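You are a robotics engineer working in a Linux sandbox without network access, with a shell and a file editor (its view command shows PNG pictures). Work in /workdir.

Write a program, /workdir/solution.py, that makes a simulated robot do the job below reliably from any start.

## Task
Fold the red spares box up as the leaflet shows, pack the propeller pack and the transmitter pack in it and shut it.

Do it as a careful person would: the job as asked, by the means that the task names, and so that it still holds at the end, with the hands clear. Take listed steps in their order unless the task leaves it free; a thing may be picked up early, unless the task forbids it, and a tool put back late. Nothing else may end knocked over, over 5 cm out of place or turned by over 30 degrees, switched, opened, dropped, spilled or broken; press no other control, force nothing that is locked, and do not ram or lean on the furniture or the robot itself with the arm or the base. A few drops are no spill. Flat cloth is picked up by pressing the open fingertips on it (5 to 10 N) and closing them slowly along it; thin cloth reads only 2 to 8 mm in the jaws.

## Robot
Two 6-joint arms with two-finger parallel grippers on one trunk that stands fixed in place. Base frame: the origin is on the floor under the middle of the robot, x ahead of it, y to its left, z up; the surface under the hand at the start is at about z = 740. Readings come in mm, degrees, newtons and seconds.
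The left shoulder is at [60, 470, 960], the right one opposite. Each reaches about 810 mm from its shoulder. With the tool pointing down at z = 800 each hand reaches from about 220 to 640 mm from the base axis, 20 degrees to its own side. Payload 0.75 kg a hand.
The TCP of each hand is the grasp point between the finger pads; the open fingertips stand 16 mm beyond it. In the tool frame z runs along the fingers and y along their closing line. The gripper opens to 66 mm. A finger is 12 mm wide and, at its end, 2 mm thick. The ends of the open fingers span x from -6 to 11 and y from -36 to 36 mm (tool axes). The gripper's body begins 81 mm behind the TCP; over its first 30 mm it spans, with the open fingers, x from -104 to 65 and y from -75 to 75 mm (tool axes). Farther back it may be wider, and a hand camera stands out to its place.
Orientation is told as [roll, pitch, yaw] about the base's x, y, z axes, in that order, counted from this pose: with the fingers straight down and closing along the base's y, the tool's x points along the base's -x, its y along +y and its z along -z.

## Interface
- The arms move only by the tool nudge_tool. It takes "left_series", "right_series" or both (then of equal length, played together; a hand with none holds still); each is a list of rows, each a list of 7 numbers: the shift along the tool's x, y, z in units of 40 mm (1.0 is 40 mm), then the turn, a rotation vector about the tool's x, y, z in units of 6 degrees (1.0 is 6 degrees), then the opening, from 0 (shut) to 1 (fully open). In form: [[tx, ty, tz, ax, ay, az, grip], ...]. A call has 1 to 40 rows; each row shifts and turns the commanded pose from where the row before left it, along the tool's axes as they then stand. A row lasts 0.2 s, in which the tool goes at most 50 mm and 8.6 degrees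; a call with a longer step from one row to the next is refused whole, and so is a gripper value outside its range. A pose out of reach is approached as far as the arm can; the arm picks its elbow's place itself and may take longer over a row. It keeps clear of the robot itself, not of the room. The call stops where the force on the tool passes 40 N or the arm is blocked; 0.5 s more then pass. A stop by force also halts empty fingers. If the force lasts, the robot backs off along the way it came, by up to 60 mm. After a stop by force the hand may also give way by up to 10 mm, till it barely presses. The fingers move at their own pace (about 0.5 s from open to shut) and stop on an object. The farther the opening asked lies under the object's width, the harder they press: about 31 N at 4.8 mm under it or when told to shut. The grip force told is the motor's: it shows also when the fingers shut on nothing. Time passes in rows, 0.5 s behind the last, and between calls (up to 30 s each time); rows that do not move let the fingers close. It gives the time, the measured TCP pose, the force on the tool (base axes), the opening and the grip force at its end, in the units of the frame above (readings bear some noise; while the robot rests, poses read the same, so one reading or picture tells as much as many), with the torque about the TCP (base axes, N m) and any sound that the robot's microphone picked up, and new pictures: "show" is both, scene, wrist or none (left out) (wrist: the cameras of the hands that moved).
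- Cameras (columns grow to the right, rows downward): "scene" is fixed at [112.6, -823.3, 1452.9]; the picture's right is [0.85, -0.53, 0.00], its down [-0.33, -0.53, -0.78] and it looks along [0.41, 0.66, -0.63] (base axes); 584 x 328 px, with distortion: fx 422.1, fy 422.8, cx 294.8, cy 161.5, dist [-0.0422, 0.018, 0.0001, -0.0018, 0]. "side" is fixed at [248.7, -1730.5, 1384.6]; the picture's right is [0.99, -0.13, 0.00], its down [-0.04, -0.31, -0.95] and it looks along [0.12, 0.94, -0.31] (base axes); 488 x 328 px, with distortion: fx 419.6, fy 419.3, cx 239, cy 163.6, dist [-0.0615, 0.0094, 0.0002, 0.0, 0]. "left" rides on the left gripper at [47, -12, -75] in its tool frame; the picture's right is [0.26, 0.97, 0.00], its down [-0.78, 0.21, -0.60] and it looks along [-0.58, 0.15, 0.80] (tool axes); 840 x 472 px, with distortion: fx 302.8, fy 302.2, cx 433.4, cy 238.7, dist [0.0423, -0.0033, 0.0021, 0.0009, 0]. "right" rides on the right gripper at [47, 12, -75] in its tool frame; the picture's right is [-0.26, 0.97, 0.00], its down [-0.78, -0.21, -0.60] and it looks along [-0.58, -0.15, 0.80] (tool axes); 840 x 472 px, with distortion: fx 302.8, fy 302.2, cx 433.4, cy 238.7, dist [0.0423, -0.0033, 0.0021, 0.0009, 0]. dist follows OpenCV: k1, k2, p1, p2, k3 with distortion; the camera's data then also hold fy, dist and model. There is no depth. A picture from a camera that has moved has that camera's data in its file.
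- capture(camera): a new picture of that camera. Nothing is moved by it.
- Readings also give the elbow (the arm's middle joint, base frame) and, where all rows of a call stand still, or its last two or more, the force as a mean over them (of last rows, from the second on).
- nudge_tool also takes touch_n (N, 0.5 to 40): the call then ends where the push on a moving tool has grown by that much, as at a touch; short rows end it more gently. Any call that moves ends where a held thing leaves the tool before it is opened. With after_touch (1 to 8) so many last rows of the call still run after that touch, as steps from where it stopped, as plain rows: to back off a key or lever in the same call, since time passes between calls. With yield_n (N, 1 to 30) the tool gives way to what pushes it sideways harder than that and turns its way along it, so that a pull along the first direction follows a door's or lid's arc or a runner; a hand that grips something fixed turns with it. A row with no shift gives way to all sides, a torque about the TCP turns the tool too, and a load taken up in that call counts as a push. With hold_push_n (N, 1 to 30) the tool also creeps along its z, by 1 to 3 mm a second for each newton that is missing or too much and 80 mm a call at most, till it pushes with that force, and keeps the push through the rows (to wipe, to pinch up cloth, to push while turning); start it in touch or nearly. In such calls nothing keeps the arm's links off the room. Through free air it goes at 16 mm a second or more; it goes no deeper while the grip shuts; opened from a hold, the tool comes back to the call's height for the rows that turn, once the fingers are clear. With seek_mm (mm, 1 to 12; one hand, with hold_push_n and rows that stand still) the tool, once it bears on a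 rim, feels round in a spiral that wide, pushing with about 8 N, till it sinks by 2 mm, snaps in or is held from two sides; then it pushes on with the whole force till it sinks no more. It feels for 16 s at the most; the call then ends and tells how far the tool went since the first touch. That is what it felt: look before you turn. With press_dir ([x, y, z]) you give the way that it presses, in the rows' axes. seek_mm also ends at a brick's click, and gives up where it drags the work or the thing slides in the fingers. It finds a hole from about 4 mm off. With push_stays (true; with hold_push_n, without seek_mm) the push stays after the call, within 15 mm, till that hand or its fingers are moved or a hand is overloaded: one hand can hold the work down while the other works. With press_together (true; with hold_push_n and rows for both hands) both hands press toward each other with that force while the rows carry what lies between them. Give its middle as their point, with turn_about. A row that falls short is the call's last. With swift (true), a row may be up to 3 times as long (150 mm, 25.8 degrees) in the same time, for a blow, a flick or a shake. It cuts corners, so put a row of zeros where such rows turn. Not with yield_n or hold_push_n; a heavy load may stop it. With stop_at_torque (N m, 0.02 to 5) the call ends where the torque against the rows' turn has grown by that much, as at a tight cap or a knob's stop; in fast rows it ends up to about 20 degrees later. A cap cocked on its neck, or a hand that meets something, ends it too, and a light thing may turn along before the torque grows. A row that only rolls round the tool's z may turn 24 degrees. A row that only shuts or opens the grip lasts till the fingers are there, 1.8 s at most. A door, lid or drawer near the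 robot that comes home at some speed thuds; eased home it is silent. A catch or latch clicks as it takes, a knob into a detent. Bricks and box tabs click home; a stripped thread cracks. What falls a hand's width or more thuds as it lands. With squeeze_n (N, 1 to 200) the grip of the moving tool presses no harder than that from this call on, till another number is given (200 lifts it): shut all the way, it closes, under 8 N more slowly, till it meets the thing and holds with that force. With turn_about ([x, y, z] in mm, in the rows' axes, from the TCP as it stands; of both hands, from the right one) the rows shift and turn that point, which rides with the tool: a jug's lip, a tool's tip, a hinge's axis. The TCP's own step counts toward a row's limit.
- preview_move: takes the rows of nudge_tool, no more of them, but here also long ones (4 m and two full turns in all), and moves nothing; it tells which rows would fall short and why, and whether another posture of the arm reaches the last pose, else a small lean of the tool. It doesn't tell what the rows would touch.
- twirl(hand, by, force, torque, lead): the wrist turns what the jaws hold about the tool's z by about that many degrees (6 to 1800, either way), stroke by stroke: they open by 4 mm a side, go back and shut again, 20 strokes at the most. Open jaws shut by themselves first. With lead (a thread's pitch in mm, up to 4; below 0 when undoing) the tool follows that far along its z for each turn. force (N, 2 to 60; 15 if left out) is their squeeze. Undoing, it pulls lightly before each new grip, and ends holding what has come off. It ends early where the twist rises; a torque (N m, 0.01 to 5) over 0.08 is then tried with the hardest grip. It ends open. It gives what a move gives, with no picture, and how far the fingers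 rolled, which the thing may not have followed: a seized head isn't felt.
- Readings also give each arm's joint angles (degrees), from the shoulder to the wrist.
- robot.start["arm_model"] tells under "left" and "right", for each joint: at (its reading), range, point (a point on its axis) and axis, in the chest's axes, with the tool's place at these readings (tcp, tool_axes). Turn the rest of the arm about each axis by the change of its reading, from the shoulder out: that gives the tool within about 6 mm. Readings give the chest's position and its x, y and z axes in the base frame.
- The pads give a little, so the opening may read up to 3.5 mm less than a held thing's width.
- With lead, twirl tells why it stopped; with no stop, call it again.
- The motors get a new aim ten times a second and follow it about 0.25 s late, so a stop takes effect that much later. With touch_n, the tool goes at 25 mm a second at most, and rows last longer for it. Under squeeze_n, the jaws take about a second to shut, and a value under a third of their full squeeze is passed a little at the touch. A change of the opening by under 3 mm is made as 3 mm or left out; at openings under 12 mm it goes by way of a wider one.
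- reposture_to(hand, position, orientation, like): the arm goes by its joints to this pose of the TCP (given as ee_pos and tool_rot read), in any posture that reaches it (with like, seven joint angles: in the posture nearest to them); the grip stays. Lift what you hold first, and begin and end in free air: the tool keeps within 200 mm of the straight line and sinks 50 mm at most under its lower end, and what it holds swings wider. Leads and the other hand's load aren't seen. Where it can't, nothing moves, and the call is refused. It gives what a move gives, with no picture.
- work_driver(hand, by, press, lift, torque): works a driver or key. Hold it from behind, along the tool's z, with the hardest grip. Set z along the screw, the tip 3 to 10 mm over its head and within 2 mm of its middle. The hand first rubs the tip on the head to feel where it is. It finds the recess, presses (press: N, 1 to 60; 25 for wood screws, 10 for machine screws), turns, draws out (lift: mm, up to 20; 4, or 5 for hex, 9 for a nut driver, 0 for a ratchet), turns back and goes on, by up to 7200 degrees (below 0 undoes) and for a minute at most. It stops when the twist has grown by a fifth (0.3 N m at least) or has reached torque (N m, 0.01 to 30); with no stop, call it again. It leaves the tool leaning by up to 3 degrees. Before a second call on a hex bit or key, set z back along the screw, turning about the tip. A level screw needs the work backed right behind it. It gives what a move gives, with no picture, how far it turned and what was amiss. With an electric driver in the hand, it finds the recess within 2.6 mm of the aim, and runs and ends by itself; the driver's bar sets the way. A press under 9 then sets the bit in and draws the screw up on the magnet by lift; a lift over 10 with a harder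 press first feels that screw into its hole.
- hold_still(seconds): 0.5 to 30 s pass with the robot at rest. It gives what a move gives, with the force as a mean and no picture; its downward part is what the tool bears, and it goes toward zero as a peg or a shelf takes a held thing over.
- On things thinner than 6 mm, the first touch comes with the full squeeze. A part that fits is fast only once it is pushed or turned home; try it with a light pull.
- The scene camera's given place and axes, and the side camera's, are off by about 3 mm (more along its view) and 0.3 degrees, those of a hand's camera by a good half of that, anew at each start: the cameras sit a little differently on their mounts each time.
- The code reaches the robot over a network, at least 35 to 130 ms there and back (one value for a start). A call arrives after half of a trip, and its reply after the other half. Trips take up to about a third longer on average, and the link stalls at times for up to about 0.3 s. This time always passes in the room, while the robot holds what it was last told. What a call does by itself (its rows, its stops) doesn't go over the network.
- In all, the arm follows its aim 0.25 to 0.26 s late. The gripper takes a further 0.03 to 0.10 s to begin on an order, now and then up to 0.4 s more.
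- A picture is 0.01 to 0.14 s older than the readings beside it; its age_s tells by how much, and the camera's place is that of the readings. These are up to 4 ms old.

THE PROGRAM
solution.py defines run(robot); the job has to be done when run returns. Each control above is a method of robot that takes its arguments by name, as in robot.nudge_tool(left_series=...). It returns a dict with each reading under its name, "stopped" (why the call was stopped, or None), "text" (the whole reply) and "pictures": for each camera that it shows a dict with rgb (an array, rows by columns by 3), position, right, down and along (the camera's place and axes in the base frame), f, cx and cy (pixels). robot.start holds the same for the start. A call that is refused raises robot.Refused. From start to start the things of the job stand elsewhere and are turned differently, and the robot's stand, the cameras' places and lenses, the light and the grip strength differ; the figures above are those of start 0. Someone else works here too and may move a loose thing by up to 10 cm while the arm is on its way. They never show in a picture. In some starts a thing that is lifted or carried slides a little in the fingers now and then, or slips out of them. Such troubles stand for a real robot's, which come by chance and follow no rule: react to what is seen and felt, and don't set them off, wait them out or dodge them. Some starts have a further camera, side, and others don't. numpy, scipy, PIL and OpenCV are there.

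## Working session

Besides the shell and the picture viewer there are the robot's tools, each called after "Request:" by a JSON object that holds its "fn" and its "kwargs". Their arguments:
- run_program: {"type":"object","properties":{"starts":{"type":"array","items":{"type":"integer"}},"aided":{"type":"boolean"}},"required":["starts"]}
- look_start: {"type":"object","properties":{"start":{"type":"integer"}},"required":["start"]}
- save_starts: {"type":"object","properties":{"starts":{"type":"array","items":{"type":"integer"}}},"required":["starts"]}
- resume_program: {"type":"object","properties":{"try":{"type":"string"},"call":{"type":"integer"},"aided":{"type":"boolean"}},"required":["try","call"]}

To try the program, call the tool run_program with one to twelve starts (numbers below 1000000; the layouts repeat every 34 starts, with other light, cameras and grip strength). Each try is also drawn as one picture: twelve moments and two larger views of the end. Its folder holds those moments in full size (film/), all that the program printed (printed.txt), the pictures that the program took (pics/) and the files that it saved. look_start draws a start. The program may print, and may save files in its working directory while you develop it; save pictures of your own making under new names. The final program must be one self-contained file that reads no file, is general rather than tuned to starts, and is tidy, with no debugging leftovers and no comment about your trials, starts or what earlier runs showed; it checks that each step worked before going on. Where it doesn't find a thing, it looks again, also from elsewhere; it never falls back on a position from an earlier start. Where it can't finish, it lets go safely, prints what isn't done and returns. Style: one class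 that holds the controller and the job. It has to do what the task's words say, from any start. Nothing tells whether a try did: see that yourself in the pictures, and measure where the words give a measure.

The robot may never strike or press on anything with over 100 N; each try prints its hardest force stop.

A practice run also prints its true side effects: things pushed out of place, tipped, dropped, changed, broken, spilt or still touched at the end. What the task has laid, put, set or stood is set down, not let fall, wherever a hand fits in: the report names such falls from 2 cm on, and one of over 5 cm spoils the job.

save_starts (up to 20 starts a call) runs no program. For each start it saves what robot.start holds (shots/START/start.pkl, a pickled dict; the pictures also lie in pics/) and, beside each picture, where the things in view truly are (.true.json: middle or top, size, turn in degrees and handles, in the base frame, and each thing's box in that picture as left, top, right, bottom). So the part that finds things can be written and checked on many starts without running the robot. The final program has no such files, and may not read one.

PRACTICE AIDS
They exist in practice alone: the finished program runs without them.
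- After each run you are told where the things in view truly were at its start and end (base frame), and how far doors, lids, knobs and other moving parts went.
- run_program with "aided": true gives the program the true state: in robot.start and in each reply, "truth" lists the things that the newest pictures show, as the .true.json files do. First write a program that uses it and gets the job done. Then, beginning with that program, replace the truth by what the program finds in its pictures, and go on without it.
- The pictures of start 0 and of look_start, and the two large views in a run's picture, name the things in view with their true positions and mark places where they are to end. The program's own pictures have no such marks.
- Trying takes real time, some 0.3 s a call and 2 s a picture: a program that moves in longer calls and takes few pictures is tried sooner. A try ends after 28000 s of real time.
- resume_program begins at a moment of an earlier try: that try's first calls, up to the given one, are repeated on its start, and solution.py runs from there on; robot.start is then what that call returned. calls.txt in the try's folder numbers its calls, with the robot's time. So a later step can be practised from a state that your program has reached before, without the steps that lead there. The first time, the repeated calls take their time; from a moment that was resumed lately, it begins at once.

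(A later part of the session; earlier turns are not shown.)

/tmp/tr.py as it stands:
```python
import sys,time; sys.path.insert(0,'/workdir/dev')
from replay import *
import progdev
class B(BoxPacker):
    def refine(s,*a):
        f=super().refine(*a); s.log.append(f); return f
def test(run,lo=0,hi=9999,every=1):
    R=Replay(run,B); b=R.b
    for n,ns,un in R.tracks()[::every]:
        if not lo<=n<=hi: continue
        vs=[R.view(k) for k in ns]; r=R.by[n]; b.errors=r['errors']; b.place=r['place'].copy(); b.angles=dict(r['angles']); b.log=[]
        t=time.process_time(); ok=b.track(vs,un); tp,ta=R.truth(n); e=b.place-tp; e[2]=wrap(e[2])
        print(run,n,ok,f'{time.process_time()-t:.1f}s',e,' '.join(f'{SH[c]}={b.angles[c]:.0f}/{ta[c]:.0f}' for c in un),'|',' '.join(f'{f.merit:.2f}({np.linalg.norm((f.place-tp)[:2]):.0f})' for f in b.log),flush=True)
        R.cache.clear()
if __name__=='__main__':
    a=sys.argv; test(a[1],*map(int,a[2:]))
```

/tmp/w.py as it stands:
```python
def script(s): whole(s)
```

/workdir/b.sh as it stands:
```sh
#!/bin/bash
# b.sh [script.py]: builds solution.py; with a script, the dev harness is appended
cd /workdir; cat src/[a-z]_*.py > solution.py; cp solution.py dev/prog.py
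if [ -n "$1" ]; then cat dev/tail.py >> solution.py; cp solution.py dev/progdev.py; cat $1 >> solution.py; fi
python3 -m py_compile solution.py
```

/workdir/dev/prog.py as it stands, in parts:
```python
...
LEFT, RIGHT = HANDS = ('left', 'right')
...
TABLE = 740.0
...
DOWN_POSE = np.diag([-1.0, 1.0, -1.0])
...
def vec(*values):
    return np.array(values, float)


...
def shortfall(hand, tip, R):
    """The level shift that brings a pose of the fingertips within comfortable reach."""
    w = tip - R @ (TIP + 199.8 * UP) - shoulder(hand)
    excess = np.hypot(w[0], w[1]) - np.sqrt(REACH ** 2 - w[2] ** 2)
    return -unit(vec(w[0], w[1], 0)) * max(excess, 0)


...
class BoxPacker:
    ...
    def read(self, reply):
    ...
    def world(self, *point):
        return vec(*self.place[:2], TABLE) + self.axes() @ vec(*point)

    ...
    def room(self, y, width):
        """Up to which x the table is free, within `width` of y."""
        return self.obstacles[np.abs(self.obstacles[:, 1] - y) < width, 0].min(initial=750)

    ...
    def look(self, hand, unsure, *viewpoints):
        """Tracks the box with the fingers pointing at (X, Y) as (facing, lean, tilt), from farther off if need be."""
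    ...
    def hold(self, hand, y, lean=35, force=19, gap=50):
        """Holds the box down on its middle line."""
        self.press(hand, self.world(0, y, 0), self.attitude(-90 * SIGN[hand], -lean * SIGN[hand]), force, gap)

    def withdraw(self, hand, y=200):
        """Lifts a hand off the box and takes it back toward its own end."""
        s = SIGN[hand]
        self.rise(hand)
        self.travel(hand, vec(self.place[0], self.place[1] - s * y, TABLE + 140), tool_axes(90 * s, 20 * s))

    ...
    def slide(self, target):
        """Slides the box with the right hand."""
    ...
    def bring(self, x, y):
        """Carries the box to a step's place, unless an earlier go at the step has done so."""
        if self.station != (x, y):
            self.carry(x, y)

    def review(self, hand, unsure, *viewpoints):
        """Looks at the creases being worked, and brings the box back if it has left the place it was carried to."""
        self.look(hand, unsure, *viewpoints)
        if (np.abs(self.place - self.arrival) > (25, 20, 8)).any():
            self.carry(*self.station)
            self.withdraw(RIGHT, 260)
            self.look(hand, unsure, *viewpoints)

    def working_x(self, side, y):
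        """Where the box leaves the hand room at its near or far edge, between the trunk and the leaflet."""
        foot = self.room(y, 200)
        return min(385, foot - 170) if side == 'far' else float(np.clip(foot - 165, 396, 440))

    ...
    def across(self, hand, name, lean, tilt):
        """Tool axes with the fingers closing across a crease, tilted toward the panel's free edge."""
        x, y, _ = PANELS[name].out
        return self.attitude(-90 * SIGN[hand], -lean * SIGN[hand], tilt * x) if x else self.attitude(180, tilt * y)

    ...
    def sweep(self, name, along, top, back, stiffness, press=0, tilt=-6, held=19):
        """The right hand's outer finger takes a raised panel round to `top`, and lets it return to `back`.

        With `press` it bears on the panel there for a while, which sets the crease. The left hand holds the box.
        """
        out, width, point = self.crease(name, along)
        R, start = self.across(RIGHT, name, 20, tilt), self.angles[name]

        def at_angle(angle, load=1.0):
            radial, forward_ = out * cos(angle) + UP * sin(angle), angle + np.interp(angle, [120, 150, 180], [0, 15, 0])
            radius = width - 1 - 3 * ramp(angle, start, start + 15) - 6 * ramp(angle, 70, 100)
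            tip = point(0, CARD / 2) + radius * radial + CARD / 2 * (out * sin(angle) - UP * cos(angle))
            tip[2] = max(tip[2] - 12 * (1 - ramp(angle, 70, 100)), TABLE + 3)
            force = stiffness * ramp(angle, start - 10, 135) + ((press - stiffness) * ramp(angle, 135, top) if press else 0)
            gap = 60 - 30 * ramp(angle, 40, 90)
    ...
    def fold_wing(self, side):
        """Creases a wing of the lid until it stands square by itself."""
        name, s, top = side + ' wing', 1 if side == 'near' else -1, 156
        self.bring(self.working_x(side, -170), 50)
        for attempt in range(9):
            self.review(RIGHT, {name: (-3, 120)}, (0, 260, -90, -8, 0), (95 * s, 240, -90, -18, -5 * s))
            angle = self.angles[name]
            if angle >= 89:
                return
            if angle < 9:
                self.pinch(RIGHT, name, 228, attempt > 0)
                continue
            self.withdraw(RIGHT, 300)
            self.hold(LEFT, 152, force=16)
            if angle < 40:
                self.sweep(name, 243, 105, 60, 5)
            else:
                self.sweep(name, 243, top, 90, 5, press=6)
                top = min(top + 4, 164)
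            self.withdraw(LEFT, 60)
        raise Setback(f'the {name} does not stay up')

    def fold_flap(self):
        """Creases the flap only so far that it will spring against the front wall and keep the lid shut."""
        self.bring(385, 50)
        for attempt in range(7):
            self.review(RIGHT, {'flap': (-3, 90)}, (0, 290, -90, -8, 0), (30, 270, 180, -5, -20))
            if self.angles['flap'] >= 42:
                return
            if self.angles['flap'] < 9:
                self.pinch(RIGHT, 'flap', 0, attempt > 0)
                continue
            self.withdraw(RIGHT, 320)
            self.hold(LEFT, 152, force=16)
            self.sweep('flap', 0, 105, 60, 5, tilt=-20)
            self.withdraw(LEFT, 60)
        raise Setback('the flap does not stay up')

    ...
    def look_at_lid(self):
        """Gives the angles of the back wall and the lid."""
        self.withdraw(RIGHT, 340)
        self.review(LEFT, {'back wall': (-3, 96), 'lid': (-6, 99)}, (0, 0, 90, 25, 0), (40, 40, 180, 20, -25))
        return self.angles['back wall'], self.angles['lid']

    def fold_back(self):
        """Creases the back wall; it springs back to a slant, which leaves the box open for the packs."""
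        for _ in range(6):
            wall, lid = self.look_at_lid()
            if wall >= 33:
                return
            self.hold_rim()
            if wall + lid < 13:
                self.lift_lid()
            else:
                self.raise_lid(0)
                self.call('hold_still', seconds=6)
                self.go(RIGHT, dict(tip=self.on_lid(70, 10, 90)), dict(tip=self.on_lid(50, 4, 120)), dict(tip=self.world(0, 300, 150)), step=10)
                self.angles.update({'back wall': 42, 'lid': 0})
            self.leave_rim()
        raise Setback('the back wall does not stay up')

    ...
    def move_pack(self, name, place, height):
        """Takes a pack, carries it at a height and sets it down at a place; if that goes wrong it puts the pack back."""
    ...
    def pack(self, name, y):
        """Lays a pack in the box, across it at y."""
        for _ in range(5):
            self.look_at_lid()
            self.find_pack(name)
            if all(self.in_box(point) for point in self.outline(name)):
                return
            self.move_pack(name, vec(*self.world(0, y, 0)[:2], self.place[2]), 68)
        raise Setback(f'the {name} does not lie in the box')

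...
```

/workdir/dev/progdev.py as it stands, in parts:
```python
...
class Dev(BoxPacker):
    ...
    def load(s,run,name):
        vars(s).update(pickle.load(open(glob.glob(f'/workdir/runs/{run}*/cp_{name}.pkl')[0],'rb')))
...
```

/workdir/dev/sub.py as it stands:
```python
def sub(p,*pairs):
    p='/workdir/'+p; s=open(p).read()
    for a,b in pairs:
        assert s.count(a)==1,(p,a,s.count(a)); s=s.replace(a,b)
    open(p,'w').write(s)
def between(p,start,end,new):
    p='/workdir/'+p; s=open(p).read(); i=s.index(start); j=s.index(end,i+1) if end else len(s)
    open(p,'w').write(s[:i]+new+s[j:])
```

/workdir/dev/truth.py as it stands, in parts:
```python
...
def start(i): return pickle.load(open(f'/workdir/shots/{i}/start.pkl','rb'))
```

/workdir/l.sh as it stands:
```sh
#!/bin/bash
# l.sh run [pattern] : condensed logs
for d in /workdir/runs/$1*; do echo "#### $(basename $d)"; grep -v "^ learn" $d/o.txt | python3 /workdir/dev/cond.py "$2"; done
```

```bash
cd /workdir; ./l.sh 064_start11 | cut -c1-900
```

```text
#### 064_start11
0@40 pack 14 prop NOT FOUND | pack 14 tran [445. 114.  50.] [-5.  8. -1.]
1@142 pack 48 prop NOT FOUND | pack 54 prop [328. 210. 117.] [-4.  6.  0.] | pack 58 prop [327. 210. 117.] [-5.  6.  0.] | pack 62 prop [327. 210. 117.] [-5.  6.  0.] | pack 76 prop [382. 290.   1.] [-7.  7.  1.] | pack 80 tran NOT FOUND | pack 86 tran [445. 113.  50.] [-5.  7. -1.] | pack 90 tran NOT FOUND | pack 96 tran [446. 114.  50.] [-4.  8. -1.] | pack 100 tran NOT FOUND | pack 106 tran [445. 114.  52.] [-5.  8.  1.] | Setback in "lay the packs aside": the transmitter pack is nowhere to be seen | jump 110 left whole persist let_go go_home | jump 111 right whole persist let_go go_home | pack 118 tran NOT FOUND | pack 124 tran [445. 113.  50.] [-5.  7. -1.]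 | pack 128 tran [446. 114.  51.] [-4.  8.  0.] | pack 142 tran [527. 288.   0.] [-6.  8.  0.]
2@229  e[-0.0, 11.4, 0.7] |  e[-1.7, 12.9, 0.5] |  e[-1.9, 11.7, 1.0] |  e[-0.5, 11.9, 0.8] |  e[-1.5, 11.6, 0.9]
3@283  e[-0.4, 6.4, 0.9] | p1.9 | fs11 e[-0.5, 6.4, 0.8] | fs47 e[0.7, 6.6, 0.8] | fs87 ffe-15 fbe-15 e[-0.2, 6.6, 0.8]
4@348  e[-0.1, 6.4, 0.8] |  e[0.2, 6.3, 0.2] |  e[0.1, 6.8, 0.2] | p1.0 | ns13 e[0.0, 7.0, 1.0] | ns46 e[0.3, 6.7, 0.4] | ns91 nfe-29 nbe-29 e[0.4, 7.2, 0.4]
5@399  e[0.2, 6.8, 0.2] |  e[-0.6, 7.1, 0.5] |  e[-0.6, 6.5, 0.7] | nbe-29 fbe-15 e[-0.8, 6.6, 0.7] | nbe85 fbe86 e[-1.1, 6.4, 0.8]
6@443  e[-0.4, 6.6, 0.9] |  e[-0.6, 7.2, 0.7] | nfe-29 ffe-15 e[-0.0, 6.1, 0.7] | nfe86 ffe85
7@537  e[-1.4, 6.7, 0.3] | . | . | p2.0 | iw10 | p1.9 | iw15 | . | . | iw15 | ! 531 heard click click | fw90 wt81 iw98
8@601 . |  e[-1.7, 6.6, 1.0] | . | p2.2 | fwi13 | fwi50 | ! 593 HH5 persist fold_wing sweep follow | ! 594 HH5 run script whole persist | fwi97
9@2056  e[-1.6, 6.5, 0.2] |  e[-2.1, 6.1, 0.4] | . | p1.3 | nw17 e[-1.8, 6.1, 0.5] | ! 640 left hand out of reach row 6 (row 6: joint 2 at its end (1 is at the shoulder); short by 11.0 mm and 1.0 degrees) | ! 643 left hand out of reach row 1 (row 1: joint 2 at its end (1 is at the shoulder); short by 9.0 mm and 1.0 degrees) | ! 644 left hand out of reach row 1 (row 1: joint 2 at its end (1 is at the shoulder); short by 7.0 mm and 0.0 degrees) | jump 647 right review look view_from travel | nw16 e[-1.5, 6.4, 0.6] | ! 659 left hand out of reach row 2 (row 2: joint 2 at its end (1 is at the shoulder); short by 4.0 mm and 1.0 degrees) | ! 660 left hand out of reach row 1 (row 1: joint 2 at its end (1 is at the shoulder); short by 8.0 mm and 0.0 degrees) | jump 662 left persist fold_wing withdraw travel | jump 664 right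 review look view_from travel | nw17 e[-1.3, 6.1, 0.3] | nw49 e[-1.9, 6.5,
10@2217 . | jump 2063 left swing press approach travel | . |  e[-1.5, 6.3, 0.8] |  e[-2.5, 6.2, 1.0] |  e[-1.7, 6.4, 0.4] | . |  e[-2.2, 6.5, 0.8] |  e[-2.3, 6.5, 0.6] |  e[-1.1, 6.4, 0.3] |  e[-1.5, 6.8, 0.8] |  e[-1.0, 6.4, 1.0] | p2.0 | flap15 e[-1.4, 6.7, 0.9] | flap51 e[-1.3, 6.2, 0.9]
11@2255 . | bw22 | bw41
12@2289 bw41 | p | p | . | p
13@2323 bw41 | pack 2299 tran [530. 287.   0.] [-3.  7.  0.] | pack 2303 tran [530. 287.   0.] [-3.  7.  0.] | . | t
14@2379 bw41 | bw88 lid=99/93 nbe=84/90 | lid=99/93 nbe=84/90 fbe=85/90 e[-3.4, 6.7, 0.7] | ! STOP 2367 stopped in row 4 (left hand): the force on the tool passed its limit at 40 N (the readings are from after the  carry swing press go move | Setback in "shut the lid": stopped in row 4 (left hand): the force on the tool passed its limit at 40 N (the readings are from after the stop); the co | jump 2371 left whole persist let_go go_home | jump 2372 right whole persist let_go go_home | wt=79/84 iw96 bw88 lid95 nbe=84/90
```

```bash
cd /workdir; sed -n '/== 8 at/,$p' runs/064_start31/o.txt | cut -c1-170 | head -22; sed -n '/== 13 at/,$p' runs/064_start11/o.txt | cut -c1-170 | head -5; python3 -c "
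import pickle
s=pickle.load(open('shots/0/start.pkl','rb'))
for j in s['arm_model']['left']['joints']: print(j['range'],end=' ')"; ./b.sh /tmp/w.py; timeout 200 python3 /tmp/tr.py 064_start32 585 625 | cut -c1-150
```

```text
== 8 at call 684 t=None cpu=82
 see 688 r  93/93 [ 382.4   48.3 -185.7] e[0.4 0.3 0.3] 
 see 702 r  102/103 [ 386.7   52.6 -182.7] e[-0.3  1.6  0.3] 
 see 709 r  93/94 [ 437.1   52.1 -184.1] e[0.1 1.1 0.9] 
 see 713 r  289/291 [ 439.2   52.5 -184.3] e[2.2 1.5 0.7] nw=6/0
 pinch 727 level 1.5
 see 731 r  288/291 [ 448.7   53.7 -183.4] e[1.7 1.7 0.6] nw=15/13
   ! 736 left hand out of reach row 5 (row 5: joint 2 at its end (1 is at the shoulder); short by 11.0 mm and 1.0 degrees)
   ! 739 left hand out of reach row 1 (row 1: joint 2 at its end (1 is at the shoulder); short by 9.0 mm and 1.0 degrees)
   ! 740 left hand out of reach row 1 (row 1: joint 2 at its end (1 is at the shoulder); short by 6.0 mm and 0.0 degrees)
   jump 742 left ['persist', 'fold_wing', 'withdraw', 'travel']
   jump 744 right ['review', 'look', 'view_from', 'travel']
 see 748 r  284/288 [ 447.7   55.7 -181.9] e[1.7 1.7 0.1] nw=14/14
   ! 753 left hand out of reach row 4 (row 4: joint 2 at its end (1 is at the shoulder); short by 11.0 mm and 1.0 degrees)
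   ! 756 left hand out of reach row 1 (row 1: joint 2 at its end (1 is at the shoulder); short by 9.0 mm and 1.0 degrees)
   ! 757 left hand out of reach row 1 (row 1: joint 2 at its end (1 is at the shoulder); short by 6.0 mm and 0.0 degrees)
   jump 759 left ['persist', 'fold_wing', 'withdraw', 'travel']
   jump 761 right ['review', 'look', 'view_from', 'travel']
 see 765 r  280/292 [ 447.3   57.4 -180.8] e[1.3 1.4 0.2] nw=13/13
   ! 770 left hand out of reach row 5 (row 5: joint 2 at its end (1 is at the shoulder); short by 11.0 mm and 1.0 degrees)
   ! 773 left hand out of reach row 1 (row 1: joint 2 at its end (1 is at the shoulder); short by 9.0 mm and 1.0 degrees)
   jump 777 right ['review', 'look', 'view_from', 'travel']
== 13 at call 2323 t=None cpu=205
 see 2329 l  220/266 [381.   63.2 186.6] e[-1.   5.2  0.6] bw=41/41 lid=-1/0
 see 2358 l  200/203 [380.5  68.7 187.9] e[-1.5  4.7  0.9] bw=86/88 lid=99/93 nbe=84/90
 see 2362 r  89/89 [378.6  70.7 187.7] e[-3.4  6.7  0.7] lid=99/93 nbe=84/90 fbe=85/90
   ! STOP 2367 stopped in row 4 (left hand): the force on the tool passed its limit at 40 N (the readings are from after the  ['carry', 'swing', 'press', 'go', 'move']
064_start32 596 True 1.5s [-0.9 -1.1  0.4] nw=96/97 | 0.96(1)
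064_start32 612 True 1.5s [-1.  -0.4  0.4] nw=99/101 | 0.96(1)Traceback (most recent call last):
  File "<string>", line 4, in <module>
    for j in s['arm_model']['left']['joints']: print(j['range'],end=' ')
             ~~~~~~~~~~~~~~~~~~~~~~^^^^^^^^^^
KeyError: 'joints'
```

```bash
cd /workdir; python3 - <<'E'
import sys,re; sys.path.insert(0,'dev')
from sub import *
s=open('src/e_folds.py').read(); s=s.replace('self.hold(LEFT, 152, force=16)','self.hold(LEFT, 146, force=16)'); open('src/e_folds.py','w').write(s)
sub('src/e_folds.py',("self.bring(self.working_x(side, -170), 50)","self.bring(min(self.working_x(side, -170), 410), 60 + 10 * s)"),
("self.bring(385, 50)","self.bring(380, 70)"),("self.across(RIGHT, name, 20, tilt)","self.across(RIGHT, name, 22, tilt)"))
sub('src/f_lid.py',("self.review(LEFT, {'back wall'","self.look(LEFT, {'back wall'"))
sub('src/g_packs.py',("""            self.move_pack(name, vec(*self.world(0, y, 0)[:2], self.place[2]), 68)
""","""            spot = self.world(0, y, 0)
            if shortfall(LEFT, spot, DOWN_POSE).any() or not 320 < spot[0] < self.room(spot[1], 150) - 110:
                self.withdraw(LEFT, 310)
                self.slide(vec(*self.station))
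            else:
                self.move_pack(name, vec(*spot[:2], self.place[2]), 68)
"""),("""        for _ in range(5):
            self.look_at_lid()""","""        for _ in range(6):
            self.look_at_lid()"""))
E
./b.sh /tmp/w.py; python3 - <<'E'
import sys; sys.path.insert(0,'/workdir/dev')
from prog import *
for p in (380,34),(390,22),(405,14): print(shortfall(LEFT,vec(*p,TABLE),DOWN_POSE))
E
grep -h "leaflet" shots/*/*.true.json | head -0; python3 - <<'E'
import json,glob
L={}
for f in glob.glob('/workdir/shots/*/pics/*.true.json')+glob.glob('/workdir/shots/*/*.true.json'):
    d=json.load(open(f)); d=d if isinstance(d,list) else d.get('things',d)
    for t in d:
        if t['name']=='leaflet': L[int(f.split('/')[3])]=[round(x) for x in t['centre'][:2]]
print(sorted(L.items()))
E
```

```text
[-0.  0. -0.]
[-0.  0. -0.]
[-1.94241201  2.55035956 -0.        ]
[(7, [630, -414]), (10, [672, -197]), (26, [675, -232]), (29, [669, -238])]grep: shots/*/*.true.json: No such file or directory
```

```bash
cd /workdir; python3 - <<'E'
import sys,re; sys.path.insert(0,'dev')
from sub import *
sub('src/g_packs.py',("not 320 < spot[0] < self.room(spot[1], 150) - 110:","spot[0] < 320:"))
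E
./b.sh /tmp/w.py
```

```text
(no output)
```

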